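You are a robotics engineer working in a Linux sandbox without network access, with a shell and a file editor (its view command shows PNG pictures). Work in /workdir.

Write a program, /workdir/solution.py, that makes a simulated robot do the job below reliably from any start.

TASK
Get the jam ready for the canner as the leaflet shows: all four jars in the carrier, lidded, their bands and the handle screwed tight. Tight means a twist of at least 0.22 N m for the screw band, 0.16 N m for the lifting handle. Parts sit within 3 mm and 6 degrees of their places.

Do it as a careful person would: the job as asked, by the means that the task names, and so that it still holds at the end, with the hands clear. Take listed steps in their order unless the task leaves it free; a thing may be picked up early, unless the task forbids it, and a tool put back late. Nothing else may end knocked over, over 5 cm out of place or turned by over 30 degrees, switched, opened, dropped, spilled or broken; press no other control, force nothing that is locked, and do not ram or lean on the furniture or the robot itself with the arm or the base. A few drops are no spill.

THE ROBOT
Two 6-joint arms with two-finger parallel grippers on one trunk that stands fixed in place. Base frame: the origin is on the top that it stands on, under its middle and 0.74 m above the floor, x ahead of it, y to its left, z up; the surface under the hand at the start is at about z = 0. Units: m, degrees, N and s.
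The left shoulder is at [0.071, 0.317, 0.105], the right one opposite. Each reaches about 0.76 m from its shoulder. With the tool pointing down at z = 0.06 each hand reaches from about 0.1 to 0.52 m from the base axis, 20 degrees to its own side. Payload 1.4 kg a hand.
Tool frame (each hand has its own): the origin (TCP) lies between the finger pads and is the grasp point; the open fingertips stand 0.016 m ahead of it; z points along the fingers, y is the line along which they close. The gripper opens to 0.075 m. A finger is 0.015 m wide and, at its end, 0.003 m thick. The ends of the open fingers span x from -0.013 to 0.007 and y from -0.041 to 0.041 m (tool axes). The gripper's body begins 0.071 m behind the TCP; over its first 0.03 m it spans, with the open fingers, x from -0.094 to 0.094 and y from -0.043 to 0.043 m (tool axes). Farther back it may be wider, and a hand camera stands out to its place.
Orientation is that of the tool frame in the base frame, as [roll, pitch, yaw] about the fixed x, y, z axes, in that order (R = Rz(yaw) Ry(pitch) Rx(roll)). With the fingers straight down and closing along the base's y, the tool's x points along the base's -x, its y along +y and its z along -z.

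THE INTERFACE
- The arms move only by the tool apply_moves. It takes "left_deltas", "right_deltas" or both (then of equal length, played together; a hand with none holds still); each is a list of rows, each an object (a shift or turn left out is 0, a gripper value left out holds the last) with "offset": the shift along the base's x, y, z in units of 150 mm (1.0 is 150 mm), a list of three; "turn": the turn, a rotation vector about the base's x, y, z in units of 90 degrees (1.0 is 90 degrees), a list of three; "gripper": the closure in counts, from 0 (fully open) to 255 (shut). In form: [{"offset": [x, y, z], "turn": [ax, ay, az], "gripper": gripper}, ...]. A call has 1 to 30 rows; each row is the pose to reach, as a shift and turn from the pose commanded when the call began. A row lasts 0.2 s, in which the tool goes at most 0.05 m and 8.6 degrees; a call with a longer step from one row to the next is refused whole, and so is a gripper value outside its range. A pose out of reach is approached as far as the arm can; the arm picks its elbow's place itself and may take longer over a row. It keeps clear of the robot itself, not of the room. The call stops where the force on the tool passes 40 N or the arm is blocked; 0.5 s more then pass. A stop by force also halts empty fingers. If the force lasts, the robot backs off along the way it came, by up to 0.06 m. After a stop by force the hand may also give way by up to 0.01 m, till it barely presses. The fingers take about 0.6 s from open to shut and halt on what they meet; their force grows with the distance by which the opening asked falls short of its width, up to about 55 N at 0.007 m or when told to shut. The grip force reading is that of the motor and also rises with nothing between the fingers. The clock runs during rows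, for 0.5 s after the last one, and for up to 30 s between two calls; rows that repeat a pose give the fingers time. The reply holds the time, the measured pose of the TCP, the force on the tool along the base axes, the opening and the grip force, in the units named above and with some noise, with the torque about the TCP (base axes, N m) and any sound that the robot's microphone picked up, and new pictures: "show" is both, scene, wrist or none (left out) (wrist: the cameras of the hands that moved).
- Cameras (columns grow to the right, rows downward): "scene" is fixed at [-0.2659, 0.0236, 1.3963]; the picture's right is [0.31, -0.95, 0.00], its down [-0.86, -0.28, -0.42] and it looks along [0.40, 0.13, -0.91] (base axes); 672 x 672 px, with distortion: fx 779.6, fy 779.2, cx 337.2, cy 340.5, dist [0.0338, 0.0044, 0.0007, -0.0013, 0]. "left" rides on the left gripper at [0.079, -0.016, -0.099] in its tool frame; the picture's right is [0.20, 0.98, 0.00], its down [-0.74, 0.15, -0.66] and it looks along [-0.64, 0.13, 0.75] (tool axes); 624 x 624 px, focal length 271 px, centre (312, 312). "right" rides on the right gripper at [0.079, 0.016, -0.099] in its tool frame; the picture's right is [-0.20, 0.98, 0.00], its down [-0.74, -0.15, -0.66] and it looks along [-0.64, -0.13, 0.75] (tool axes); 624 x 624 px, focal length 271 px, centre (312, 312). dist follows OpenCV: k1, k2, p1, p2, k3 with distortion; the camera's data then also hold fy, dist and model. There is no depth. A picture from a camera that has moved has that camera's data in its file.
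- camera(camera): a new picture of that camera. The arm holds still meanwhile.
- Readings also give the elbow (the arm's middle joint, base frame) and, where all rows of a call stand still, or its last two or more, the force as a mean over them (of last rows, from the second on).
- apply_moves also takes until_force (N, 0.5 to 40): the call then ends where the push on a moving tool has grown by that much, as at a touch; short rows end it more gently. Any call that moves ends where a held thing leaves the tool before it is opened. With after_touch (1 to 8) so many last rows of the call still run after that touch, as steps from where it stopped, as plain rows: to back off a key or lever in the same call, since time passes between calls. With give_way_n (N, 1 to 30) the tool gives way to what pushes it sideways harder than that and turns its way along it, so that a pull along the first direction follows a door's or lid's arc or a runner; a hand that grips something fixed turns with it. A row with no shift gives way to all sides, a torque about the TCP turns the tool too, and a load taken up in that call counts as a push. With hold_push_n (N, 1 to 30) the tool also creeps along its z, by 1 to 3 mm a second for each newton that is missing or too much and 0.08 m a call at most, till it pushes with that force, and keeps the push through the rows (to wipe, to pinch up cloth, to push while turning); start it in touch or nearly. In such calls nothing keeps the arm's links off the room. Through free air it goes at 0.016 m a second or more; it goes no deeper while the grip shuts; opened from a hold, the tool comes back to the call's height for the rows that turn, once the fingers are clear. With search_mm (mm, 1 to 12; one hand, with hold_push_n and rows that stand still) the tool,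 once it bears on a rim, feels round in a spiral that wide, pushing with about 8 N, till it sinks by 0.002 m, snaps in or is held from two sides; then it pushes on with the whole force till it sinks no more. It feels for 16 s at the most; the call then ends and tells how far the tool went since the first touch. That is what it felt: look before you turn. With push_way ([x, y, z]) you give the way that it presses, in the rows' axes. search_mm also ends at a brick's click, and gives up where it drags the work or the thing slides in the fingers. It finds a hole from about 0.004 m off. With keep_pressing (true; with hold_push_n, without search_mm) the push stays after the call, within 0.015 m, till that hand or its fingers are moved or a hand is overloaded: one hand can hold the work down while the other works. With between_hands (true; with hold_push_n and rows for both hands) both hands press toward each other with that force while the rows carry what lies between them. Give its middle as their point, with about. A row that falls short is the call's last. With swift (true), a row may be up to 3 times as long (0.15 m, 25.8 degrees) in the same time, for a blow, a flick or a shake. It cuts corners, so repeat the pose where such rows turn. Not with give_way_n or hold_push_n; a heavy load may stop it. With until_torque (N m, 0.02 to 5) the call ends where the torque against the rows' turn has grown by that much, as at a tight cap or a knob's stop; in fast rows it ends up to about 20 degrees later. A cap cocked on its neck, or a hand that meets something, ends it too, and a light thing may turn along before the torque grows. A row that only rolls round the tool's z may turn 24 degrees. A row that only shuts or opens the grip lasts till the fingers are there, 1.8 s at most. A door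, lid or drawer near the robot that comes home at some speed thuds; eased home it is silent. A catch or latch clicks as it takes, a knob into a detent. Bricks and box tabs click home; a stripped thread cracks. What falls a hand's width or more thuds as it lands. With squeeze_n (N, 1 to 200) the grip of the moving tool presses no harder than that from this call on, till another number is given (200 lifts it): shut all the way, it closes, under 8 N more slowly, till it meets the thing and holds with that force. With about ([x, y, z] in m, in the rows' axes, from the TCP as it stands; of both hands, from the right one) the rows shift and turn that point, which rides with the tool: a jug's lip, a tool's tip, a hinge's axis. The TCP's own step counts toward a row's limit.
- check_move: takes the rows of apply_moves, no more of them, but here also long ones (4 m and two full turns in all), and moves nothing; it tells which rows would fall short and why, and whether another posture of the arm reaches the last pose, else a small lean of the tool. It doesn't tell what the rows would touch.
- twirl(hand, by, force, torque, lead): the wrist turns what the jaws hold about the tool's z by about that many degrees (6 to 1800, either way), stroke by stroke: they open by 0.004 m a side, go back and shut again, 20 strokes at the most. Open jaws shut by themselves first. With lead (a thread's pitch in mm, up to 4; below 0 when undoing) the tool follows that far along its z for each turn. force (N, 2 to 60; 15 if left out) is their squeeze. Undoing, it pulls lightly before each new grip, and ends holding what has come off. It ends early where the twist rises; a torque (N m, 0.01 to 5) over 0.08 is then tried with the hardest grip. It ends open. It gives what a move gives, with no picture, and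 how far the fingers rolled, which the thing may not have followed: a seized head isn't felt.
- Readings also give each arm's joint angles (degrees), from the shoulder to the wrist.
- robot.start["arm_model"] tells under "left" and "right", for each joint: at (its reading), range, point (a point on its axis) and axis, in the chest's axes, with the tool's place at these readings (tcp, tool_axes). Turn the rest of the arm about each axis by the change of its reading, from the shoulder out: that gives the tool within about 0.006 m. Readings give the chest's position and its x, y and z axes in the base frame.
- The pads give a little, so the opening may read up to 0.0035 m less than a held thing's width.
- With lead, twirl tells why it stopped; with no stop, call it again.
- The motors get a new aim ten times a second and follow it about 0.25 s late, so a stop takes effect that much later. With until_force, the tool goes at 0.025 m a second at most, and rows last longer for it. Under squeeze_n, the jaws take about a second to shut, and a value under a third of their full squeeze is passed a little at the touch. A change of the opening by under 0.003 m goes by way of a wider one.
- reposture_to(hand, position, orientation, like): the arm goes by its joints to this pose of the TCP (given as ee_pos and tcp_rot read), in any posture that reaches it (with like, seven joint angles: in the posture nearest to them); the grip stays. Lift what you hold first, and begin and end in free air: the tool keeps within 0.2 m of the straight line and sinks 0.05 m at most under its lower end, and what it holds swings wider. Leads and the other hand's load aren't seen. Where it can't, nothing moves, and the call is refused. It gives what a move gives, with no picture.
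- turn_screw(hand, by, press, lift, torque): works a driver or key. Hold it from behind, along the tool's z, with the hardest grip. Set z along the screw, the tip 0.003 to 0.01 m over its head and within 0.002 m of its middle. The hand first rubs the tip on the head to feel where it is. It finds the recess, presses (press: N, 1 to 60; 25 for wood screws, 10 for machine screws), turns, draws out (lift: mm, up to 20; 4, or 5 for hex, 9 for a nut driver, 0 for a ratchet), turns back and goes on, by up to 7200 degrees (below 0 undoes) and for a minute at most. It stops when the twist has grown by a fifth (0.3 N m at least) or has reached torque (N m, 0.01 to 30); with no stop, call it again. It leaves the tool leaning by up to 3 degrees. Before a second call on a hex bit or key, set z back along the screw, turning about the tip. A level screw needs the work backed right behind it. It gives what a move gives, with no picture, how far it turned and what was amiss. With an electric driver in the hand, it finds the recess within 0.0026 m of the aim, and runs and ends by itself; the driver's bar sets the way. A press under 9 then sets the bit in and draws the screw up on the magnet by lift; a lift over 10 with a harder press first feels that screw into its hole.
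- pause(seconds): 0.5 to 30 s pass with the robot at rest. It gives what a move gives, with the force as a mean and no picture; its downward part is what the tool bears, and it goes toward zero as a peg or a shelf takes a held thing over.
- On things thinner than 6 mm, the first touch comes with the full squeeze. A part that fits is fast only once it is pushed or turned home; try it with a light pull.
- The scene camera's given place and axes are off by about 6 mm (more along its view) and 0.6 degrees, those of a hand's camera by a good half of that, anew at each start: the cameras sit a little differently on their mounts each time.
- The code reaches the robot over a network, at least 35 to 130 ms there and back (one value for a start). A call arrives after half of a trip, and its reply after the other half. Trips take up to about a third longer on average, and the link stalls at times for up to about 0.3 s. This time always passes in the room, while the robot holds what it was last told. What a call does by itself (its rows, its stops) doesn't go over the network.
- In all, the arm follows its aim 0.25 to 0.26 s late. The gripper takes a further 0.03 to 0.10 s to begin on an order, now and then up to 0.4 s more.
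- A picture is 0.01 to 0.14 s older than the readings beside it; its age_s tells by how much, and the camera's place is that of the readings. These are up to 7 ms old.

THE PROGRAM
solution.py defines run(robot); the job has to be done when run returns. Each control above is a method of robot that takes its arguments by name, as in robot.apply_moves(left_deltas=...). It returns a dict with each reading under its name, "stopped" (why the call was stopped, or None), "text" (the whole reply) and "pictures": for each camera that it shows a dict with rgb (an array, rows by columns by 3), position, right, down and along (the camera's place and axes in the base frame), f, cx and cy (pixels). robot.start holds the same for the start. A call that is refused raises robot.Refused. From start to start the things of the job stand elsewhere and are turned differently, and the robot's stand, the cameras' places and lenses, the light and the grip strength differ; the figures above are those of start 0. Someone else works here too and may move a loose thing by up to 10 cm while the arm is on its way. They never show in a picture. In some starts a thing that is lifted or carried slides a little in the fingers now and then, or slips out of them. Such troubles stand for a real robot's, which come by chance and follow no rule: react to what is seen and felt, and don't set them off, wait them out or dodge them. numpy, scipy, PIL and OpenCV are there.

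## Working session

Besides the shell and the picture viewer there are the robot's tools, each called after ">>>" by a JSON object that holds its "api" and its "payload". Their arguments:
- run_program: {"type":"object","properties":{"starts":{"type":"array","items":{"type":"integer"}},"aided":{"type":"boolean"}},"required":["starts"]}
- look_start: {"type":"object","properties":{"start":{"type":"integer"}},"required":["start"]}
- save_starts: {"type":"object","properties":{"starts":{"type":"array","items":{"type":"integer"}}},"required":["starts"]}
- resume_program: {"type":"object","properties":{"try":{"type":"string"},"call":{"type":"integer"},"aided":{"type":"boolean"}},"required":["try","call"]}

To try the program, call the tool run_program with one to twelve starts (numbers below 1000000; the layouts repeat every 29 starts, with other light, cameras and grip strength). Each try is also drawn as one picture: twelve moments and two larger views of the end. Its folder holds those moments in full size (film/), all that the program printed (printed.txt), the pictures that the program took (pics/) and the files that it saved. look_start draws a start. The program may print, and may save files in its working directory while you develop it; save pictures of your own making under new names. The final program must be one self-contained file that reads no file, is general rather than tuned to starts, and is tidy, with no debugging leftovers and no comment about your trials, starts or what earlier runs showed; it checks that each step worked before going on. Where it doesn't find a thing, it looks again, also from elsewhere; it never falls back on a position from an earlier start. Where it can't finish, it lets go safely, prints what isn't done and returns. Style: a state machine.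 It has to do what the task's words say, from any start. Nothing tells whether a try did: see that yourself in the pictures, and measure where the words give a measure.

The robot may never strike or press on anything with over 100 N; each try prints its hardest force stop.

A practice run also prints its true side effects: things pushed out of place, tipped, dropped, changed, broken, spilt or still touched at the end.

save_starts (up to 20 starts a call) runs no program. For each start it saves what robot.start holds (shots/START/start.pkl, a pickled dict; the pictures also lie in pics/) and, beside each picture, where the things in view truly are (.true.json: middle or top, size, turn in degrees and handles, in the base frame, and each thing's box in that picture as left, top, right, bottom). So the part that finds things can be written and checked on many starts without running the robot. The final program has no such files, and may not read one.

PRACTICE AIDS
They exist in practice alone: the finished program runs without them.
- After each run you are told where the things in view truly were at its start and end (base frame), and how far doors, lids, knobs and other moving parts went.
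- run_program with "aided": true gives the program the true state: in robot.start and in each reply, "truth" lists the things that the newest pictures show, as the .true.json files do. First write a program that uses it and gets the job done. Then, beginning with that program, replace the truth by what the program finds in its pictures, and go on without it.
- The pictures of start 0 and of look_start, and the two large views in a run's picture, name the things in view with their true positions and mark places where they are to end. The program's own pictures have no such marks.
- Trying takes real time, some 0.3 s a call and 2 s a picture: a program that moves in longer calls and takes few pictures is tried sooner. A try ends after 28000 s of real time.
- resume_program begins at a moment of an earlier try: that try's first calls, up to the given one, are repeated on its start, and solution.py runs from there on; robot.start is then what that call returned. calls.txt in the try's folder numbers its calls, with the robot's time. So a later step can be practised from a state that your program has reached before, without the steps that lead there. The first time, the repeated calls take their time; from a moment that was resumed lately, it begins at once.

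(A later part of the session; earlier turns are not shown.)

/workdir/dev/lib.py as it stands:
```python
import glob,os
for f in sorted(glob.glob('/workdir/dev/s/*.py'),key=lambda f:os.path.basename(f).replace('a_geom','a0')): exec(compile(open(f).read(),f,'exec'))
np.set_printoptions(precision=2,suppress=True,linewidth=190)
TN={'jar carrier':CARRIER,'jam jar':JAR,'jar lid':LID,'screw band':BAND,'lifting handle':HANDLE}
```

```bash
cd /workdir/dev; cat s/e_plan.py; cat rp.py
```

```text
# ---------------------------------------------------------------- planning

LEANS, ROLLS = rad([-34, -24, -12, 0, 8, 15, 22, 29, 35]), rad(np.arange(-130, 131, 10))
LIFT = 0.015        # how far a part is raised before it is carried off
RELAY_COST = 1.0    # the bother of setting a part down on the way


@dataclass
class Errand:
    """One part's way from the table to its seat, or to a spot where it can be fetched better."""
    arm: Arm
    thing: Thing
    lean: float
    pick_heading: float
    place_heading: float
    seat: int = None
    spot: np.ndarray = None
    stroke: tuple = None    # the headings between which the hand can turn the part, clockwise
    cost: float = 0.0
    attempts: int = 0

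    def hover(self):
        """How far over its target the part is brought before the last look."""
        return 0.012 + (0 if self.seat is None else self.thing.kind.entry - self.thing.kind.rest)


def grip_pose(kind, foot, heading, lean):
    axes = attitude(heading, lean)
    return foot + UP * kind.grip_height - axes[..., 2] * kind.pad, axes


def opening(kind):
    """How far the jaws stand open round a part."""
    return 2 * kind.radius + 0.018


def clear_of(kind):
    """The rise from gripping a part till the fingertips are just over it."""
    return kind.height - kind.grip_height + 0.016 - kind.pad + 0.01


def stance_of(arm, position, axes):
    """A pose as its radius and bearing from the arm's base, its height, its roll from that bearing and its lean."""
    heading, lean = heading_and_lean(axes)
    offset = position - arm.base
    return np.array([span(offset), bearing(offset), position[2], wrap(heading - bearing(offset)), lean])


def pose_of(arm, stance):
    radius, angle, height, roll, lean = np.moveaxis(np.asarray(stance), -1, 0)
    return arm.base + polar(radius, angle, height), attitude(angle + roll, lean)


def hand_balls(arm, width, load=None):
    """The hand, and the part that it holds as (kind, foot, axes), as balls in tool axes: x, y, z and radius."""
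    balls = [(0.08, -0.018 * arm.side, -0.096, 0.018), (0.045, -0.008 * arm.side, -0.106, 0.012), (-0.044, 0, -0.14, 0.035)]
    balls += [(x, y, -0.086, 0.016) for x in (-0.08, -0.056, -0.032, -0.008) for y in (-0.03, 0, 0.03)]
    for side, part in product((1, -1), np.linspace(0, 1, 6)):
        corners = finger_corners(width, side)
        back, back_outside, front, front_outside = corners[:4] + part * (corners[4:] - corners[:4])
        balls += [(*point, 0) for point in (back, back_outside, front, front_outside, (back_outside + front) / 2)]
    if load:
        kind, foot, axes = load
        points = np.vstack([polar(radius, np.arange(10) * np.pi / 5, height) for radius, height in kind.rings])
        balls += [(*point, 0) for point in foot + points @ axes.T]
        balls += [(*(foot + axes[:, 2] * height), 0.007) for height in np.linspace(0.007, kind.height - 0.007, 5)]
    return np.array(balls)


def own_room(arm, q, balls):
    """The hand's distance from where the robot would stop it before its own arm and that arm's foot."""
    (shoulder, elbow, _, _, position), axes = chain(arm.base, np.nan_to_num(q))
    hand = position[..., None, :] + balls[:, :3] @ undo(axes)
    gaps = [norm(hand - (shoulder + part * (elbow - shoulder))[..., None, :], axis=-1) - radius
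            for part, radius in ((0, 0.053), (0.25, 0.04), (0.5, 0.04), (0.75, 0.04))]
    return (np.min([*gaps, (abs(hand - arm.base) - [0.041, 0.107, 0.075]).max(-1)], 0) - balls[:, 3]).min(-1)


def raised(arm, stance, height):
    """The stance moved straight up to that height, or as far as the arm reaches."""
    stances = np.tile(stance, (21, 1))
    stances[:, 2] = np.linspace(stance[2], max(height, stance[2]), 21)
    return stances[np.cumprod(margin(arm.joints(*pose_of(arm, stances[1:]))) > 4).sum()]


class Planner:
    """Finds grips, routes and errands that the arms can reach and that keep clear of everything."""

    def __init__(self, world):
        self.world, self.liked_roll = world, 0.0

    def room(self, arm, position, axes, balls, but=None):
        """For each pose, the least distance of the hand and arm from all else; negative if it can't be reached."""
        q = arm.joints(position, axes)
        shoulder, elbow, forearm, wrist, _ = chain(arm.base, np.nan_to_num(q))[0]
        links = [a + part * (b - a) for a, b in ((shoulder, elbow), (elbow, forearm), (forearm, wrist))
                 for part in (0.25, 0.5, 0.75, 1)]
        hand = position[..., None, :] + balls[:, :3] @ undo(axes)
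        points, radii = np.concatenate([hand, np.stack(links, -2)], -2), np.r_[balls[:, 3], [0.035] * len(links)]
        gaps = np.full(points.shape[:-1], 1.0)
        for x, y, radius, height in [*self.world.posts(but), (arm.base[0], -arm.base[1], 0.07, 1)]:
            aside = np.sqrt((points[..., 0] - x) ** 2 + (points[..., 1] - y) ** 2) - radius
            gaps = np.minimum(gaps, np.maximum(aside, points[..., 2] - height))
        if self.world.leaflet:
            edge, turn = self.world.leaflet
            depth, along, height = np.moveaxis((points - edge) @ about(2, turn), -1, 0)
            before = height * np.sin(LEAFLET_LEAN) - depth * np.cos(LEAFLET_LEAN)
            gaps = np.minimum(gaps, np.max([before, abs(along) - LEAFLET_WIDTH / 2, height - LEAFLET_HEIGHT], 0) - 0.008)
        return np.where(margin(q) > 3, np.minimum((gaps - radii).min(-1), own_room(arm, q, balls)), -1.0)

    def route(self, arm, start, goal, load=None, but=None):
        """Poses from one stance to another: up, across and down, and with a load no higher than need be; or None."""
        balls = hand_balls(arm, 2 * load[0].radius if load else arm.width, load)
        needed = np.clip(self.room(arm, *pose_of(arm, [start, goal]), balls, but).min() - 0.002, -0.05, 0.006)
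        lowest = max(start[2], goal[2], 0.045 + norm(load[1]) if load else 0.165)
        best, cheapest = None, np.inf
        for height in lowest + np.array([0, 0.015, 0.03, 0.05, 0.075, 0.1]):
            ends = [raised(arm, stance, height) for stance in (start, goal)]
            for radius in (None, 0.2, 0.28, 0.36):
                bends = [[radius, angle, height, roll, lean if load else max(lean, rad(22))]
                         for _, angle, _, roll, lean in ends if radius]
                stops, stances = np.array([start, ends[0], *bends, ends[1], goal]), [start]
                for a, b in zip(stops, stops[1:]):
                    out, round_, up, roll, lean = b - a
                    count = max(norm([out, round_ * max(a[0], b[0]), up]) / 0.024,
                                norm([round_ + roll, lean]) / rad(6), abs(round_) / rad(5))
                    stances += [*np.linspace(a, b, int(count) + 2)[1:], b] if count > 0.05 else []
                positions, axes = pose_of(arm, stances + [goal])
                steps = norm(np.diff(positions, axis=0), axis=1)
                if steps.sum() < cheapest:
                    gaps = self.room(arm, positions[1:], axes[1:], balls, but)
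                    cost = (steps * (1 + (np.clip(0.025 - gaps, 0, None) / 0.005) ** 2)).sum()
                    if gaps.min() > needed and cost < cheapest:
                        best, cheapest = (positions[1:], axes[1:]), cost
        return best

    def lookout(self, arm, point, roll, lean=None, height=0.21):
        """The free stance, higher than all the parts, from which the hand's camera has a point of the table best in view."""
        lean = np.interp(span(point - arm.base), [0.2, 0.5], rad([9, 25])) if lean is None else lean
        stances = np.array(list(product(np.linspace(0.17, 0.35, 7), rad(np.arange(-80, 81, 5)),
                                        np.linspace(0.165, height, 4), [roll], [lean])))
        position, axes = pose_of(arm, stances)
        way, sight = point - position - axes @ arm.mount[0], axes @ arm.mount[1] @ [0, -0.37, 0.93]
        costs = norm(way / norm(way, axis=1, keepdims=True) - sight, axis=1) - 4 * stances[:, 2]
        return stances[(costs + 9 * (self.room(arm, position, axes, hand_balls(arm, arm.width)) < 0.025)).argmin()]

    def grips(self, arm, kind, foot):
        """For each lean, how awkward it is to grip a part standing there, and the best heading to do it from."""
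        headings = bearing(foot - arm.base) + ROLLS
        position, axes = grip_pose(kind, foot + UP * np.array([0, clear_of(kind)])[:, None, None, None], headings, LEANS[:, None])
        spare = margin(arm.joints(position, axes)).min(0)
        least = self.room(arm, position, axes, hand_balls(arm, opening(kind)), foot).min(0) if spare.max() > 3 else spare * 0
        costs = (4 * np.clip(1 - least / 0.02, 0, 1) ** 2 + 2 * np.clip(1 - spare / 12, 0, 1)
                 + 0.4 * (ROLLS - self.liked_roll) ** 2 + 5 * (LEANS[:, None] - rad(15)) ** 2)
        costs[least < 0.004] = np.inf
        return costs.min(1), headings[costs.argmin(1)]

    def can_grip(self, errand):
        """Whether the hand still has room to go down on the errand's part."""
        arm, kind, foot = errand.arm, errand.thing.kind, self.world.foot(errand.thing)
        poses = grip_pose(kind, foot + UP * np.array([[0], [clear_of(kind)]]), errand.pick_heading, errand.lean)
        return self.room(arm, *poses, hand_balls(arm, opening(kind)), foot).min() > 0.002

    def wrench(self, kind, foot, axes, press, side):
        """The force and torque at the TCP that press a seated part down and toward the carrier's middle."""
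        force = side * (self.world.centre() - at(foot, 0)) / POCKET_CIRCLE - press * UP
        return np.concatenate(np.broadcast_arrays(force, np.cross(axes[..., 2] * kind.pad, force)), -1)

    def stroke(self, arm, kind, foot, lean):
        """The longest clockwise run of headings through which the hand can turn a part on its seat, or None."""
        headings = bearing(foot - arm.base) + rad(np.arange(90, -91, -10))
        position, axes = grip_pose(kind, foot, headings, lean)
        q, balls = arm.joints(position, axes), hand_balls(arm, opening(kind))
        aim = q + arm.strain(q, self.wrench(kind, foot, axes, kind.thread.final_press, kind.thread.final_side))
        free = (self.room(arm, position, axes, balls, foot) > 0.008) & (margin(q) > 6)
        free &= (own_room(arm, aim, balls) > 0.008) & (margin(aim) > 1)
        run = max((run[free[run]] for run in np.split(np.arange(len(free)), np.flatnonzero(~free))), key=len)
        return (headings[run[0]], headings[run[-1]]) if len(run) > 6 else None

    def seatings(self, arm, kind):
        """The ways for an arm to put a part on the carrier: cost, number of the lean and the errand's second half."""
        ways, feet = [], {number: self.world.seat(kind, number) + UP * kind.rest for number in self.world.empty_seats(kind)}
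        for number, foot in feet.items():
            far_first = 15 * max(span(other - arm.base) - span(foot - arm.base) for other in feet.values()) * (kind is JAR)
            for lean, (cost, heading) in enumerate(zip(*self.grips(arm, kind, foot))):
                stroke = self.stroke(arm, kind, foot, LEANS[lean]) if kind.thread and np.isfinite(cost) else None
                if kind.thread:
                    cost += 3 / (stroke[0] - stroke[1]) if stroke else np.inf
                if np.isfinite(cost):
                    ways.append((cost + far_first, lean, {"place_heading": heading, "seat": number, "stroke": stroke}))
        return ways

    def settings(self, arm, kind, spot):
        """The same for putting it down on the table."""
        return [(cost, lean, {"place_heading": heading, "spot": spot})
                for lean, (cost, heading) in enumerate(zip(*self.grips(arm, kind, spot))) if np.isfinite(cost)]

    def easiest(self, things, endings):
        """The easiest errand for one of these parts that has a route, of the endings listed by arm; or None."""
        errands = []
        for thing, (arm, ways) in product(things, endings.items()):
            source = self.world.foot(thing)
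            costs, headings = self.grips(arm, thing.kind, source)
            for cost, lean, ending in ways:
                errand = Errand(arm, thing, LEANS[lean], headings[lean], **ending)
                errand.cost = cost + costs[lean] + 2 * span(source - self.target(errand)) - 3 * thing.clearest
                errands += [errand] if np.isfinite(errand.cost) else []
        for errand in sorted(errands, key=lambda errand: errand.cost)[:24]:
            arm, kind, source = errand.arm, errand.thing.kind, self.world.foot(errand.thing)
            position, axes = grip_pose(kind, source, errand.pick_heading, errand.lean)
            over = grip_pose(kind, self.target(errand) + UP * errand.hover(), errand.place_heading, errand.lean)
            if self.route(arm, stance_of(arm, position + UP * LIFT, axes), stance_of(arm, *over),
                          (kind, axes.T @ (source - position), axes.T), source):
                return errand
        return None

    def target(self, errand):
        kind = errand.thing.kind
        return errand.spot if errand.seat is None else self.world.seat(kind, errand.seat) + UP * kind.rest

    def free_spots(self, arms):
        """A few spots of bare table with room around them, the handiest for these arms first."""
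        bare = cv2.distanceTransform(np.uint8(self.world.bare), cv2.DIST_L2, 3)[::4, ::4] * CELL
        spots, chosen = GRID[::4, ::4], []
        gaps = np.min([bare] + [span(spots - [x, y, 0]) - radius for x, y, radius, _ in self.world.posts()], 0)
        costs = np.max([abs(span(spots - arm.base) - 0.29) for arm in arms], 0) + 2 * np.clip(0.08 - gaps, 0, None)
        usable = (gaps > 0.045) & (spots[..., 0] > 0.1)
        for spot in spots[usable][np.argsort(costs[usable])][:300]:
            if len(chosen) < 5 and all(span(spot - other) > 0.05 for other in chosen):
                chosen.append(spot)
        return chosen

    def errand(self, kind):
        """Take a part of this kind to the carrier or, if that is easier, first to a handier spot; or None."""
        things, arms = self.world.parts(kind), self.world.arms
        seatings = {arm: self.seatings(arm, kind) for arm in arms}
        errands = [self.easiest(things, seatings)]
        for group in (arms, arms[:1], arms[1:]):
            for spot in self.free_spots(group):
                picks = {arm: self.grips(arm, kind, spot)[0] + 2 * span(spot - self.world.centre()) for arm in arms}
                onward = min((cost + picks[arm][lean] for arm in arms for cost, lean, _ in seatings[arm]), default=np.inf)
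                if np.isfinite(onward) and (relay := self.easiest(things, {arm: self.settings(arm, kind, spot) for arm in group})):
                    relay.cost += onward + RELAY_COST
                    errands.append(relay)
        return min(filter(None, errands), key=lambda errand: errand.cost, default=None)


# helpers to replay logged views offline
exec(open('lib.py').read())
import pickle,types,base64,zlib,io,glob
_st=pickle.load(open('/workdir/shots/0/start.pkl','rb'))
def load(run): return pickle.load(open(f'/workdir/runs/{run}/log.pkl','rb'))
def job_at(run,call):
    f=[f for f in sorted(glob.glob(f'/workdir/runs/{run}/snap_*')) if int(f.split('snap_')[1][:4])<=call][-1]
    class U(pickle.Unpickler):
        def persistent_load(s,p): return None if p=='robot' else 'view' if p=='view' else globals()[p[1]] if p[0]=='cls' else globals()[p[1].upper()]
    return U(io.BytesIO(zlib.decompress(base64.b64decode(open(f).read())))).load()
def view_of(W,v):
    a=[a for a in W.arms if a.name==v['hand']][0];a.q=v['q'];a.slack=np.zeros(6);a.width=v['width'];a.mount=v['mount'];a.table_colour=v['table']
    im=cv2.imdecode(v['jpg'],1);im=np.pad(im,((0,624-len(im)),(0,0),(0,0)))
    return View(a,dict(rgb=im,f=v['f'],cx=312,cy=312)),im
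def true_of(v,kind):
    return [(np.array(t['centre'])-UP*{CARRIER:.013,JAR:.035,LID:.0075,BAND:.0105,HANDLE:.062}[kind],t['tilt'],t['yaw']) for t in v['truth'] if TN.get(t['name']) is kind]
```

View /workdir/start0/pics/000_scene.png

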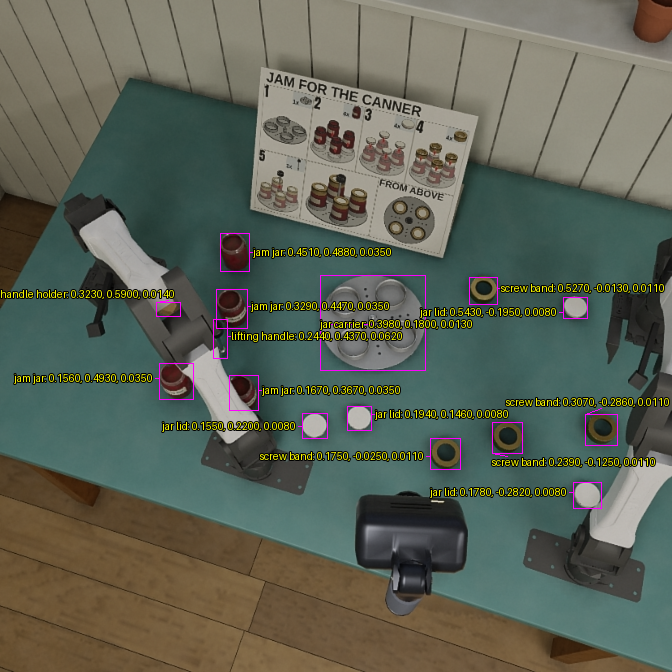

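```bash
cd /workdir/runs; ls | tail -8; grep -v "settle" 023_start19/out.txt | awk '/=== band/{c++} c>=4' | cut -c1-170 | head -190
```

```text
019_start19
020_start0
020_start19
021_start0
022_start0
022_start19
023_start0
023_start19
[355 832s] choose === band right lean 8 from [ 160.8 -674.2] r388 roll 0 to 1 [ 222.  -161.8] r213 roll 0 stroke [ 90. -90.] cost -0.9
[359 846s] approach seen-true [ 0.7 -6.8 -0.5]
[368 861s] grasp w 0.0504 grip [ 0.3 -0.   6.4] tilt [ 0.  -0.1] sd [0.5 0.2 0.7] held True abs [ 0.8 -4.8  3.2] truetilt 1
[371 873s] carry w 0.0504 grip [ 0.4 -0.1  5.9] tilt [ 0.  -0.4] sd [0.4 0.1 0.6] held True REL [ 1.3 -0.7  1. ] dots True car True truetilt 2
[376 880s] place off [-1.   0.6  0.1] F [ 0.1 -1.2  8.2] -> screw
     turn 0 N3/0 M -0.07 F [2.2 1.4 3.1] at [-1.   1.  -1.9] lean 0.4 -0.0 hd -0.0
     turn 0 N20/0 M 0.04 F [-0.4 -0.3 16.8] at [-0.8  1.4 -3.3] lean 0.4 1.0 hd 0.2
     turn 30 N20/0 M 0.04 F [ 0.2  0.5 18.2] at [-1.2  1.6 -3.6] lean -0.2 0.9 hd 1.0
     turn 60 N20/0 M 0.08 F [ 0.4 -0.5 18.3] at [-1.1  1.1 -3.5] lean -0.5 0.6 hd 1.4
     turn 90 N20/0 M 0.09 F [-0.5 -1.  16.9] at [-0.5  0.9 -3.8] lean -0.7 0.3 hd 1.1
     turn 120 N20/0 M 0.07 F [ 1.1  1.4 17.7] at [ 0.   0.9 -4.4] lean 0.2 0.1 hd 0.9
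     turn 150 N20/0 M 0.03 F [ 1.1  2.4 16.8] at [ 0.1  0.6 -4.7] lean 0.2 -0.2 hd 1.1
     turn 180 N20/0 M 0.06 F [ 0.9  1.7 19.3] at [-0.1 -0.2 -5. ] lean 0.3 -0.3 hd 1.0
     turn 180 N20/0 M 0.01 F [-1.9 -0.4 18.4] at [-2.1  1.7 -5.2] lean 0.3 1.3 hd 0.4
     turn 210 N20/0 M 0.06 F [ 0.2 -0.3 17. ] at [-1.6  2.5 -5. ] lean -0.2 1.0 hd 1.3
     turn 240 N20/0 M 0.10 F [ 0.6  0.3 18.8] at [-0.3  2.2 -5.3] lean -0.4 0.6 hd 1.4
     turn 270 N20/0 M 0.05 F [-0.3 -0.7 17.3] at [ 1.4  1.9 -5.5] lean -0.2 0.0 hd 1.2
     turn 300 N20/0 M 0.04 F [ 0.2  1.8 19.8] at [ 2.4  0.5 -5.9] lean 0.3 -0.1 hd 1.1
     turn 330 N20/0 M 0.09 F [ 2.5  2.  18.6] at [ 2.1 -0.9 -6.2] lean 0.6 -0.4 hd 0.4
     turn 360 N20/0 M 0.06 F [ 3.   0.6 17.9] at [ 0.7 -2.7 -6.4] lean 1.0 0.0 hd 0.9
     turn 360 N20/0 M -0.03 F [-1.4  1.4 14.2] at [-2.3  1.4 -5.7] lean 0.6 0.4 hd 0.4
     turn 390 N20/0 M 0.09 F [-1.5  0.2 17.7] at [-1.5  2.4 -6.6] lean 0.0 0.9 hd 1.3
     turn 420 N20/0 M 0.10 F [-0.9  0.9 19.9] at [ 0.1  2.2 -7.2] lean -0.3 0.6 hd 0.9
     turn 450 N20/0 M 0.06 F [-1.7 -2.8 18.1] at [ 1.6  2.1 -7.7] lean -0.2 0.0 hd 1.1
     turn 480 N20/0 M 0.19 F [ 1.7  1.5 19.4] at [ 3.   0.6 -7.4] lean 0.8 -0.3 hd 1.7
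     turn 480 N38/11 M 0.01 F [-6.   4.7 27. ] at [  4.2  -1.5 -10.8] lean 0.3 -0.9 hd -0.1
     turn 490 N38/11 M 0.27 F [-7.2  4.4 27. ] at [  5.6  -1.1 -11.1] lean 0.8 -1.0 hd 2.0
     turn 500 N38/11 M 0.29 F [-7.2  6.1 30.1] at [  5.3  -2.5 -12. ] lean 1.4 -0.9 hd 1.9
     turn 510 N38/11 M 0.27 F [-6.7  5.7 31.4] at [  5.3  -3.  -12.2] lean 1.8 -0.8 hd 1.8
     turn 520 N38/11 M 0.34 F [-6.7  5.9 32.5] at [  5.3  -3.5 -12.3] lean 2.1 -0.8 hd 2.0
[413 953s] screw 
[416 957s] release 
[416 957s] check measured (array([-0. ,  0.2,  1. ]), 0.7) true (array([-0.7,  0. , -1. ]), 0)
[416 957s] choose === handle right lean 15 from [  70.6 -112.9] r187 roll -40 to 0 [ 280.2 -192.9] r245 roll 0 stroke [ 90. -90.] cost -0.4
[419 968s] approach seen-true [ 1.2 -1.8  0. ]
[423 975s] grasp w 0.0308 grip [0.3 0.  4.3] tilt [ 0.  -0.1] sd [5.2 0.3 5.2] held False abs [ 0.6 -2.  -0.5] truetilt 1
[425 982s] carry w 0.0308 grip [0.3 0.  4.3] tilt [ 0.  -0.1] sd [7.2 0.3 7.2] held False REL [ 2.7 -1.2 -3.9] dots True car True truetilt 1
[428 986s] place off [-1.6  0.4 -0. ] F [ 0.9 -1.   5.1] -> screw
     turn 0 N3/0 M -0.08 F [-1.5 -1.3  3.4] at [ 1.  -0.6 -0.2] lean -0.4 0.3 hd -1.3
     turn 0 N10/0 M -0.01 F [ 1.2  0.1 11.2] at [ 0.  -1.  -0.4] lean -0.4 0.1 hd -0.0
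     turn 20 N10/0 M 0.10 F [ 0.9  0.7 12. ] at [-0.3 -1.  -0.4] lean -0.3 -0.2 hd 0.8
     turn 40 N10/0 M 0.06 F [ 0.4 -0.3 10.6] at [-0.3 -0.6 -0.2] lean 0.0 -0.2 hd 0.8
     turn 60 N10/0 M 0.10 F [ 0.8  0.2 11. ] at [-0.1 -0.1 -0.4] lean 0.2 -0.2 hd 1.4
     turn 80 N10/0 M 0.04 F [ 0.7 -0.6  4.7] at [ 2.2 -0.  -4. ] lean 0.3 -0.6 hd 1.3
     turn 100 N10/0 M 0.09 F [0.3 1.7 1.4] at [ 2.6 -1.  -4.1] lean 0.4 -0.4 hd 0.7
     turn 120 N10/0 M 0.09 F [ 1.  -1.7  6.2] at [ 2.3 -0.1 -4.3] lean -0.2 -0.8 hd 1.0
     turn 140 N10/0 M 0.07 F [ 0.  -0.3  6. ] at [ 2.7 -1.1 -4.7] lean 0.1 -0.8 hd 0.8
     turn 160 N10/0 M 0.05 F [ 0.  -0.8  6.4] at [ 2.4 -1.  -4.8] lean 0.4 -0.8 hd 1.1
     turn 180 N10/0 M 0.05 F [-0.3 -0.5  7.6] at [ 2.  -1.1 -5. ] lean 0.8 -0.6 hd 1.0
     turn 180 N10/0 M -0.03 F [-0.5  0.8  4.5] at [ 0.6  1.  -2.2] lean 0.1 0.2 hd 0.2
     turn 200 N10/0 M 0.09 F [ 1.1  1.3 10.6] at [ 1.3  1.4 -2.7] lean -0.0 -0.0 hd 0.6
     turn 220 N10/0 M 0.09 F [1.1 1.2 9.9] at [ 2.4  1.5 -2.9] lean 0.0 0.0 hd 0.7
     turn 240 N10/0 M 0.07 F [2.5 0.1 9.8] at [ 2.9  1.5 -2.9] lean 0.5 -0.2 hd 0.7
     turn 260 N10/0 M 0.06 F [3.2 1.6 9.3] at [ 3.2  1.4 -3. ] lean 0.4 -0.1 hd 1.3
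     turn 280 N10/0 M 0.08 F [ 2.4 -1.   5.2] at [ 3.7  0.5 -2.9] lean 0.5 -0.4 hd 0.9
     turn 300 N10/0 M 0.08 F [ 0.7 -1.6  8. ] at [ 4.  -0.2 -3.2] lean 0.3 -0.6 hd 1.0
     turn 320 N10/0 M 0.02 F [ 0.4 -1.3  8.7] at [ 4.  -1.  -3.4] lean 0.6 -0.6 hd 0.9
     turn 340 N10/0 M 0.06 F [-0.1  0.6  8.2] at [ 3.5 -1.8 -3.6] lean 0.9 -0.5 hd 1.0
     turn 360 N10/0 M 0.06 F [-0.7 -1.1  8.7] at [ 2.9 -2.3 -3.8] lean 1.1 -0.3 hd 0.7
     turn 360 N10/0 M -0.09 F [-0.5  1.   2.1] at [ 0.6  0.7 -3. ] lean 0.0 0.3 hd 0.2
     turn 380 N10/0 M 0.04 F [ 1.8  1.8 11.1] at [ 1.6  1.2 -3.5] lean 0.1 -0.1 hd 0.9
     turn 400 N10/0 M 0.06 F [ 2.3  1.2 10.9] at [ 2.1  1.3 -3.5] lean 0.2 -0.2 hd 0.9
     turn 420 N10/0 M 0.01 F [1.6 1.5 9.4] at [ 2.8  1.  -3.4] lean 0.4 -0.1 hd 0.7
     turn 440 N10/0 M 0.04 F [2.7 0.6 9.4] at [ 3.5  1.1 -3.4] lean 0.3 -0.3 hd 1.1
     turn 460 N10/0 M 0.06 F [ 1.2 -0.2  5.6] at [ 3.8  0.2 -3.3] lean 0.5 -0.4 hd 0.5
     turn 480 N10/0 M 0.07 F [-0.2 -0.8  8.1] at [ 4.1 -0.2 -3.7] lean 0.3 -0.7 hd 0.8
     turn 500 N10/0 M 0.04 F [-0.2  0.3  8.7] at [ 3.8 -1.  -4.1] lean 0.6 -0.6 hd 0.5
     turn 520 N10/0 M 0.03 F [-1.1  0.4  7.7] at [ 3.5 -1.8 -4.2] lean 0.8 -0.6 hd 0.8
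     turn 540 N10/0 M 0.08 F [-0.3 -1.1  9.2] at [ 3.  -2.6 -4.2] lean 1.0 -0.4 hd 0.8
     turn 540 N10/0 M 0.00 F [0.6 2.1 4.9] at [ 0.6  1.2 -3.5] lean 0.0 0.4 hd 0.2
     turn 560 N10/0 M 0.07 F [ 2.5  2.9 10.7] at [ 1.5  1.2 -4.1] lean 0.2 0.1 hd 1.0
     turn 580 N10/0 M 0.09 F [ 3.8 -0.5 11.7] at [ 1.8  2.1 -4. ] lean 0.3 -0.1 hd 0.8
     turn 600 N10/0 M 0.05 F [ 3.6 -0.2  8.7] at [ 2.6  1.8 -4. ] lean 0.6 -0.2 hd 0.7
     turn 620 N10/0 M 0.09 F [3.3 0.1 9.2] at [ 3.5  1.2 -4.2] lean 0.4 -0.3 hd 1.0
     turn 640 N10/0 M 0.04 F [1.5 0.9 4.2] at [ 3.8 -0.1 -4.1] lean 0.5 -0.4 hd 1.2
     turn 660 N10/0 M 0.05 F [-0.3 -1.7  7.7] at [ 3.9 -0.5 -4.6] lean 0.5 -0.6 hd 0.8
     turn 680 N10/0 M 0.05 F [ 0.2 -1.5  9.2] at [ 3.8 -1.  -4.6] lean 0.8 -0.6 hd 1.0
     turn 700 N10/0 M 0.04 F [0.5 0.8 8. ] at [ 3.7 -2.  -4.8] lean 0.9 -0.6 hd 1.2
     turn 720 N10/0 M 0.04 F [0.5 0.1 7.9] at [ 2.8 -2.7 -4.9] lean 1.1 -0.4 hd 1.3
     turn 720 N10/0 M 0.06 F [2.3 0.7 4.1] at [ 0.8  0.5 -4.6] lean 0.1 0.5 hd 0.1
     turn 740 N10/0 M 0.07 F [ 2.9  1.7 10. ] at [ 1.3  1.3 -5.2] lean 0.1 0.2 hd 0.7
     turn 760 N10/0 M 0.05 F [2.3 1.7 9. ] at [ 2.   1.1 -5.2] lean 0.0 0.1 hd 0.7
     turn 780 N10/0 M 0.02 F [ 2.5 -0.7 10. ] at [ 2.6  1.1 -5.3] lean 0.2 -0.1 hd 1.1
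     turn 800 N10/0 M 0.09 F [1.9 0.2 7.8] at [ 3.1  0.7 -5.3] lean 0.4 -0.2 hd 1.0
     turn 820 N10/0 M 0.07 F [1.6 0.1 3.3] at [ 3.3  0.2 -5.2] lean 0.5 -0.4 hd 1.1
     turn 840 N10/0 M 0.05 F [ 0.1 -0.1  7.6] at [ 3.6 -0.5 -5.6] lean 0.3 -0.6 hd 1.1
     turn 860 N10/0 M 0.04 F [-1.2 -1.2  7.6] at [ 3.5 -0.9 -5.7] lean 0.4 -0.7 hd 1.0
     turn 880 N10/0 M 0.02 F [-0.5 -0.7  8.2] at [ 3.1 -1.7 -5.6] lean 0.7 -0.7 hd 1.1
     turn 900 N10/0 M 0.04 F [1.2 0.  8.7] at [ 2.4 -2.1 -5.8] lean 1.1 -0.4 hd 1.3
     turn 900 N10/0 M 0.01 F [1.6 2.4 3.8] at [ 1.   0.5 -5.2] lean 0.1 0.5 hd 0.0
     turn 920 N10/0 M 0.07 F [2.3 1.  9.6] at [ 1.   1.2 -5.5] lean 0.2 -0.0 hd 0.8
     turn 940 N10/0 M 0.07 F [ 2.9  0.6 11. ] at [ 1.7  1.1 -5.6] lean 0.2 -0.1 hd 0.6
     turn 960 N10/0 M 0.10 F [ 3.7 -0.8  9.9] at [ 2.3  1.2 -5.7] lean 0.4 -0.3 hd 0.5
     turn 980 N10/0 M 0.06 F [2.5 0.3 9.5] at [ 2.9  0.6 -5.8] lean 0.4 -0.2 hd 1.1
     turn 1000 N10/0 M 0.09 F [ 0.7 -0.3  3.9] at [ 3.1  0.3 -5.7] lean 0.5 -0.4 hd 1.0
     turn 1020 N10/0 M 0.04 F [ 0.2 -1.2  8.5] at [ 3.6 -0.4 -6.1] lean 0.2 -0.6 hd 0.9
     turn 1040 N10/0 M 0.10 F [-0.2  0.2  8.1] at [ 3.7 -1.3 -6. ] lean 0.3 -0.7 hd 1.3
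     turn 1060 N10/0 M 0.06 F [-1.  -2.4  8.6] at [ 3.3 -1.3 -6.4] lean 0.7 -0.7 hd 1.0
     turn 1080 N10/0 M 0.02 F [ 0.  -1.1  7.4] at [ 2.6 -2.  -6.5] lean 1.0 -0.6 hd 1.1
     turn 1080 N10/0 M 0.06 F [3.2 0.1 5.6] at [ 0.8  0.3 -5.6] lean -0.3 0.5 hd 0.2
     turn 1100 N10/0 M 0.06 F [1.4 0.8 8.7] at [ 1.6  0.1 -6.2] lean -0.1 -0.0 hd 0.8
     turn 1120 N10/0 M 0.06 F [ 1.5 -0.1  9.5] at [ 1.8  0.8 -5.9] lean -0.1 -0.1 hd 1.1
     turn 1140 N10/0 M 0.08 F [2.2 0.1 9.8] at [ 2.2  0.6 -5.9] lean -0.0 -0.2 hd 0.9
     turn 1160 N10/0 M 0.06 F [ 2.2 -0.3  8.8] at [ 2.6  0.4 -5.9] lean -0.2 -0.4 hd 1.1
     turn 1180 N10/0 M 0.07 F [2.5 0.6 9.2] at [ 2.5 -0.4 -6.2] lean 0.2 -0.4 hd 1.0
     turn 1200 N10/0 M 0.05 F [ 0.2 -1.3  7.8] at [ 2.8 -0.5 -6.6] lean 0.2 -0.6 hd 0.9
     turn 1220 N10/0 M 0.05 F [0.5 0.1 8.3] at [ 2.8 -0.9 -6.7] lean 0.5 -0.5 hd 1.2
     turn 1240 N10/0 M 0.03 F [0.  0.2 8.7] at [ 2.5 -1.4 -7. ] lean 0.6 -0.5 hd 1.0
     turn 1260 N10/0 M 0.06 F [ 0.6 -0.3  9.9] at [ 2.3 -1.9 -7.1] lean 0.8 -0.4 hd 1.3
     turn 1260 N10/0 M -0.07 F [0.5 0.4 2.8] at [ 0.4  0.7 -6.3] lean 0.0 0.5 hd 0.2
     turn 1280 N10/0 M 0.04 F [ 3.2  1.8 11.1] at [ 1.2  0.7 -6.8] lean 0.1 -0.0 hd 0.9
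     turn 1300 N10/0 M 0.07 F [ 2.8  1.  10.3] at [ 1.7  0.8 -6.8] lean 0.0 0.0 hd 0.8
     turn 1320 N10/0 M 0.09 F [ 2.8 -0.2 10.3] at [ 2.2  1.2 -6.9] lean 0.2 -0.0 hd 1.3
     turn 1340 N10/0 M 0.04 F [1.2 0.  6.6] at [ 2.9  0.8 -7. ] lean 0.2 -0.2 hd 1.2
     turn 1360 N10/0 M 0.10 F [1.6 0.4 3.2] at [ 3.1  0.1 -6.7] lean 0.3 -0.4 hd 0.9
     turn 1380 N10/0 M 0.06 F [-1.3 -1.3  8.8] at [ 3.5 -0.4 -7.2] lean 0.1 -0.7 hd 1.1
     turn 1400 N10/0 M 0.08 F [ 0.  -0.4  7.9] at [ 3.3 -1.  -7.3] lean 0.3 -0.8 hd 1.1
     turn 1420 N10/0 M 0.05 F [-0.8 -0.9  8.9] at [ 3.1 -1.6 -7.5] lean 0.6 -0.8 hd 1.0
     turn 1440 N10/0 M 0.08 F [-0.6 -0.8  7.5] at [ 2.5 -2.3 -7.7] lean 1.0 -0.6 hd 1.3
     turn 1440 N10/0 M -0.05 F [-0.6  0.5  2.9] at [ 0.3  0.9 -6.6] lean 0.0 0.5 hd 0.2
     turn 1460 N10/0 M 0.03 F [ 3.   1.7 10.1] at [ 1.2  1.4 -6.8] lean -0.0 0.2 hd 0.8
     turn 1480 N10/0 M 0.08 F [ 1.9  1.2 10.5] at [ 1.8  1.6 -7.1] lean 0.1 -0.1 hd 0.9
     turn 1500 N10/0 M 0.19 F [2.7 1.1 8.9] at [ 2.5  1.3 -7.1] lean 0.1 0.1 hd 1.7
     turn 1500 N14/0 M 0.14 F [1.8 0.6 7.6] at [ 2.4  1.3 -7.2] lean -0.0 0.0 hd 0.7
     turn 1510 N14/0 M 0.27 F [ 1.2  0.4 12.2] at [ 2.8  0.7 -7.6] lean 0.7 -0.2 hd 2.0
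     turn 1520 N14/0 M 0.33 F [ 2.1  0.  12.5] at [ 3.1  1.1 -7.6] lean 0.5 -0.2 hd 2.5
[558 1217s] screw 
[561 1222s] release 
[561 1222s] check measured (array([ 1.2, -0.3, -1.5]), 3.0) true (array([0., 0., 0.]), 0)
[561 1222s] choose 
[563 1229s] finish 
!! The jam is ready for the canner.
END calls 563 time 1228.8 cpu 61.434130791
```

```bash
cd /workdir/runs; tail -42 023_start0/out.txt | cut -c1-200; cat ../dev/t11.py; cat ../dev/t13.py
```

```text
     turn 480 N20/0 M 0.15 F [-0.9 -0.8 18.5] at [-2.3  0.3 -8.1] lean -0.8 -0.6 hd 1.8
     turn 480 N38/11 M 0.05 F [-9.1  3.5 28. ] at [  0.2  -0.  -11.1] lean -0.8 -0.5 hd 0.4
     turn 490 N38/11 M 0.32 F [-11.1   4.7  32.3] at [  0.7  -0.3 -11.9] lean -0.5 -0.7 hd 2.4
[322 784s] screw 
[325 789s] release 
[325 789s] check measured (array([ 0.2, -0.6, -0.3]), 1.0) true (array([ 0.1, -0.3, -1. ]), 0)
[325 789s] choose === band left lean 29 from [525.7 -10.9] r560 roll 0 to 0 [418.9 246. ] r363 roll 0 stroke [ 90. -90.] cost -0.9
[329 800s] approach seen-true [ 0.9  3.1 -0.5]
     settle [ -3.4   1.  -10.7] -> [-0.9 -0.3 -1.6] [ 0.2 -0.3  0.1] 5
     settle [-0.9 -0.2 -1.6] -> [-0.8  0.  -1.5] [ 0.  -0.3  0.2] 2
[339 816s] grasp w 0.0507 grip [-0.6 -0.   6.8] tilt [ 0.1 -0.2] sd [0.5 0.2 0.8] held True abs [-0.6  1.9 -1. ] truetilt 0
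[341 823s] carry w 0.0507 grip [-0.5 -0.   6.6] tilt [ 0.1 -0.1] sd [0.4 0.1 0.7] held True REL [ 0.2  0.  -0.6] dots True car True truetilt 1
     settle [-1.1  0.3 -0.8] -> [-0.1 -0.4 -0.6] [-0.1 -0.  -0. ] 1
[345 829s] place off [-0.7 -0.3 -1.3] F [0.2 0.4 6.8] -> screw
     turn 0 N3/0 M -0.01 F [-2.6  1.6  0.3] at [-1.7 -0.4 -2.7] lean -0.0 0.8 hd -1.0
     turn 0 N20/0 M 0.03 F [-0.8  1.  11.6] at [-2.  -1.6 -4.4] lean -0.4 0.9 hd -0.2
     turn 30 N20/0 M 0.11 F [ 1.8 -1.  17.9] at [-3.8 -0.9 -5.7] lean -0.4 0.5 hd -0.0
     turn 60 N20/0 M 0.09 F [ 2.2 -2.  19.2] at [-4.8 -0.2 -6.6] lean -0.5 0.3 hd 0.8
     turn 90 N20/0 M 0.08 F [ 1.4 -1.3 17. ] at [-4.   0.1 -6.9] lean -1.0 -0.0 hd 0.8
     turn 120 N20/0 M 0.09 F [-2.8 -0.8 15.8] at [-2.8  0.4 -7.5] lean -1.5 -0.6 hd 0.8
     turn 150 N20/0 M 0.05 F [-2.5 -0.8 17.5] at [-2.5  0.7 -7.2] lean -1.0 -1.1 hd 0.9
     turn 180 N20/0 M 0.06 F [-3.6 -0.5 16.6] at [-1.   0.8 -7.4] lean -0.3 -1.1 hd 0.5
     turn 180 N20/0 M 0.03 F [-2.3 -0.4 19.4] at [-1.6 -1.4 -3.7] lean -0.4 0.4 hd -0.0
     turn 210 N20/0 M 0.06 F [ 1.3 -0.2 18.9] at [-3.8 -1.2 -4.8] lean -0.5 0.1 hd 0.5
     turn 240 N20/0 M 0.09 F [ 0.5 -0.4 19.1] at [-4.7 -0.5 -6. ] lean -0.7 0.2 hd 1.0
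     turn 270 N20/0 M 0.08 F [ 0.  -0.4 19.4] at [-5.4  0.3 -7.1] lean -0.7 -0.4 hd 1.2
     turn 300 N20/0 M 0.07 F [-2.2  0.  19.2] at [-3.6  1.1 -6.7] lean -1.3 -0.8 hd 1.1
     turn 330 N20/0 M 0.07 F [-1.4 -0.1 18.7] at [-2.9  1.3 -6.3] lean -0.8 -1.0 hd 0.6
     turn 360 N20/0 M 0.05 F [-0.4 -0.1 18.1] at [-1.3  1.2 -6.2] lean -0.4 -0.9 hd 0.6
     turn 360 N20/0 M -0.01 F [-2.4 -0.1 18.2] at [-1.7 -0.9 -6.9] lean -0.4 0.6 hd 0.1
     turn 390 N20/0 M 0.10 F [ 1.6 -1.6 19.7] at [-3.7 -1.2 -7.4] lean -0.6 0.2 hd 0.6
     turn 420 N20/0 M 0.07 F [ 0.2 -1.9 18.3] at [-4.4 -0.1 -8.3] lean -0.8 0.0 hd 0.8
     turn 450 N20/0 M 0.07 F [ 1.1  0.2 19.2] at [-5.1 -0.  -9.6] lean -0.9 -0.5 hd 0.4
     turn 480 N20/0 M 0.11 F [ 0.  -1.2 18.8] at [-3.   1.8 -9.2] lean -0.9 -0.8 hd 1.5
     turn 510 N20/0 M 0.16 F [-1.2 -0.2 17.9] at [-1.9  1.7 -8.4] lean -0.9 -1.2 hd 1.7
     turn 510 N38/11 M 0.11 F [ 4.9  6.6 31.4] at [ -6.8  -3.  -14.3] lean -0.4 -2.7 hd -0.1
    text 379 ['stops so far: 1, the hardest at 40 N', 'stopped in row 4 (left hand): the force on the tool passed its limit at 40 N (the readings are from after the stop); the commanded pose is now th
    text 380 ['stops so far: 1, the hardest at 40 N']
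!! screw: the left arm was stopped: stopped in row 4 (left hand): the force on the tool passed its limit at 40 N (the readings are from after the stop); the commanded pose is now the measured one
[380 899s] recover 
!! Not in place: 2 band(s), 1 handle(s)
END calls 380 time 899.2 cpu 56.048271043
exec(open('rp.py').read())
D=[]
def qof(o,h,base): return inverse(base,np.array(o[h+'_ee_pos']),Rotation.from_euler('xyz',o[h+'_tcp_rot'],degrees=True).as_matrix())
for run in ('022_start0','022_start19','023_start0','023_start19'):
  L,V=load(run);st=pickle.load(open(f'/workdir/shots/{run.split("start")[1]}/start.pkl','rb'))
  for h,s in (('left',1),('right',-1)):
    base=np.array([.06,.3*s,0]);q=qof(st,h,base);p,R=forward(base,q)
    for n,k,o in L:
        if n=='reposture_to' or o['stopped']: break
        rows=k.get(h+'_deltas')
        if not rows: continue
        P=np.array([p+np.array(r['offset'])*.15 for r in rows]);RR=np.array([rot(np.array(r['turn'])*rad(90))@R for r in rows]);A=inverse(base,P,RR)
        a0=inverse(base,p,R);p,R=P[-1],RR[-1];q1=qof(o,h,base)
        A=np.vstack([a0,A]);d=A[-1]-A[max(-len(A),-7)]
        if len(rows)>=5 and np.allclose(A[-1],A[-3]) and norm(o[h+'_ft_force'])<5:
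            pts=chain(base,q1)[0]
            D.append((A[-1]-q1,d,q1,[span(x-base) for x in pts],run.endswith('19')*2+(s<0),o[h+'_grip_width'],q1-q))
        q=q1
lag,d,Q,rr,who,w,dq=map(np.array,zip(*D));print(len(D))
for j in range(6):
  for sg in (1,-1):
    m=(sg*d[:,j]>rad(1.2))&(sg*dq[:,j]>rad(.5))&(w>.058)
    x=(rr[:,3]+rr[:,1]*.5-.3) if j==1 else rr[:,3]-.3 if j==0 else rr[:,3]-rr[:,1]-.2
    c=np.polyfit(x[m],deg(lag[m,j]),1);res=deg(lag[m,j])-np.polyval(c,x[m])
    print(j,sg,m.sum(),'mean %.2f sd %.2f'%(deg(lag[m,j]).mean(),deg(lag[m,j]).std()),'fit',c,'res %.2f'%res.std(),'by arm',[round(res[who[m]==k].mean(),2) if (who[m]==k).any() else None for k in range(4)],'xrange',x[m].min().round(2),x[m].max().round(2))
exec(open('rp.py').read())
import sys,collections
R=collections.defaultdict(list)
for run in sys.argv[1:]:
  L,V=load(run)
  for v in V:
    if v['state'] not in('release','check') or v['job'][1] is None: continue
    W=job_at(run,v['call']+1).world;view,im=view_of(W,v);W.find_carrier(view)
    k={p.name:p for p in PARTS}[v['job'][0]];i=PARTS.index(k)
    for kk,tag in ((k,'+'),)+(((PARTS[i+1],'-'),) if i<2 else ()):
        foot=at(W.seat(kk,v['job'][1]),kk.home);m=view.measure(kk,foot);t=view.trace(kk,foot)
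        R[kk.name+tag].append('%.2f/%s'%(view.share(view.colours[kk.colour],foot+UP*kk.grip_height,kk.radius),m and '%d:%.1f,%.0f'%(len(t[0].points),norm(m[0])*1e3,deg(m[1]))))
    if k is JAR:
        for n in W.empty_seats(JAR): R['jar-'].append('%.2f'%view.share(view.colours['red'],at(W.seat(JAR,n),.049),.027))
    if k is BAND: R['handle-'].append('%.2f'%view.share(view.colours['black'],at(W.centre(),.131),.016))
for k in R: print(k,*R[k])
```

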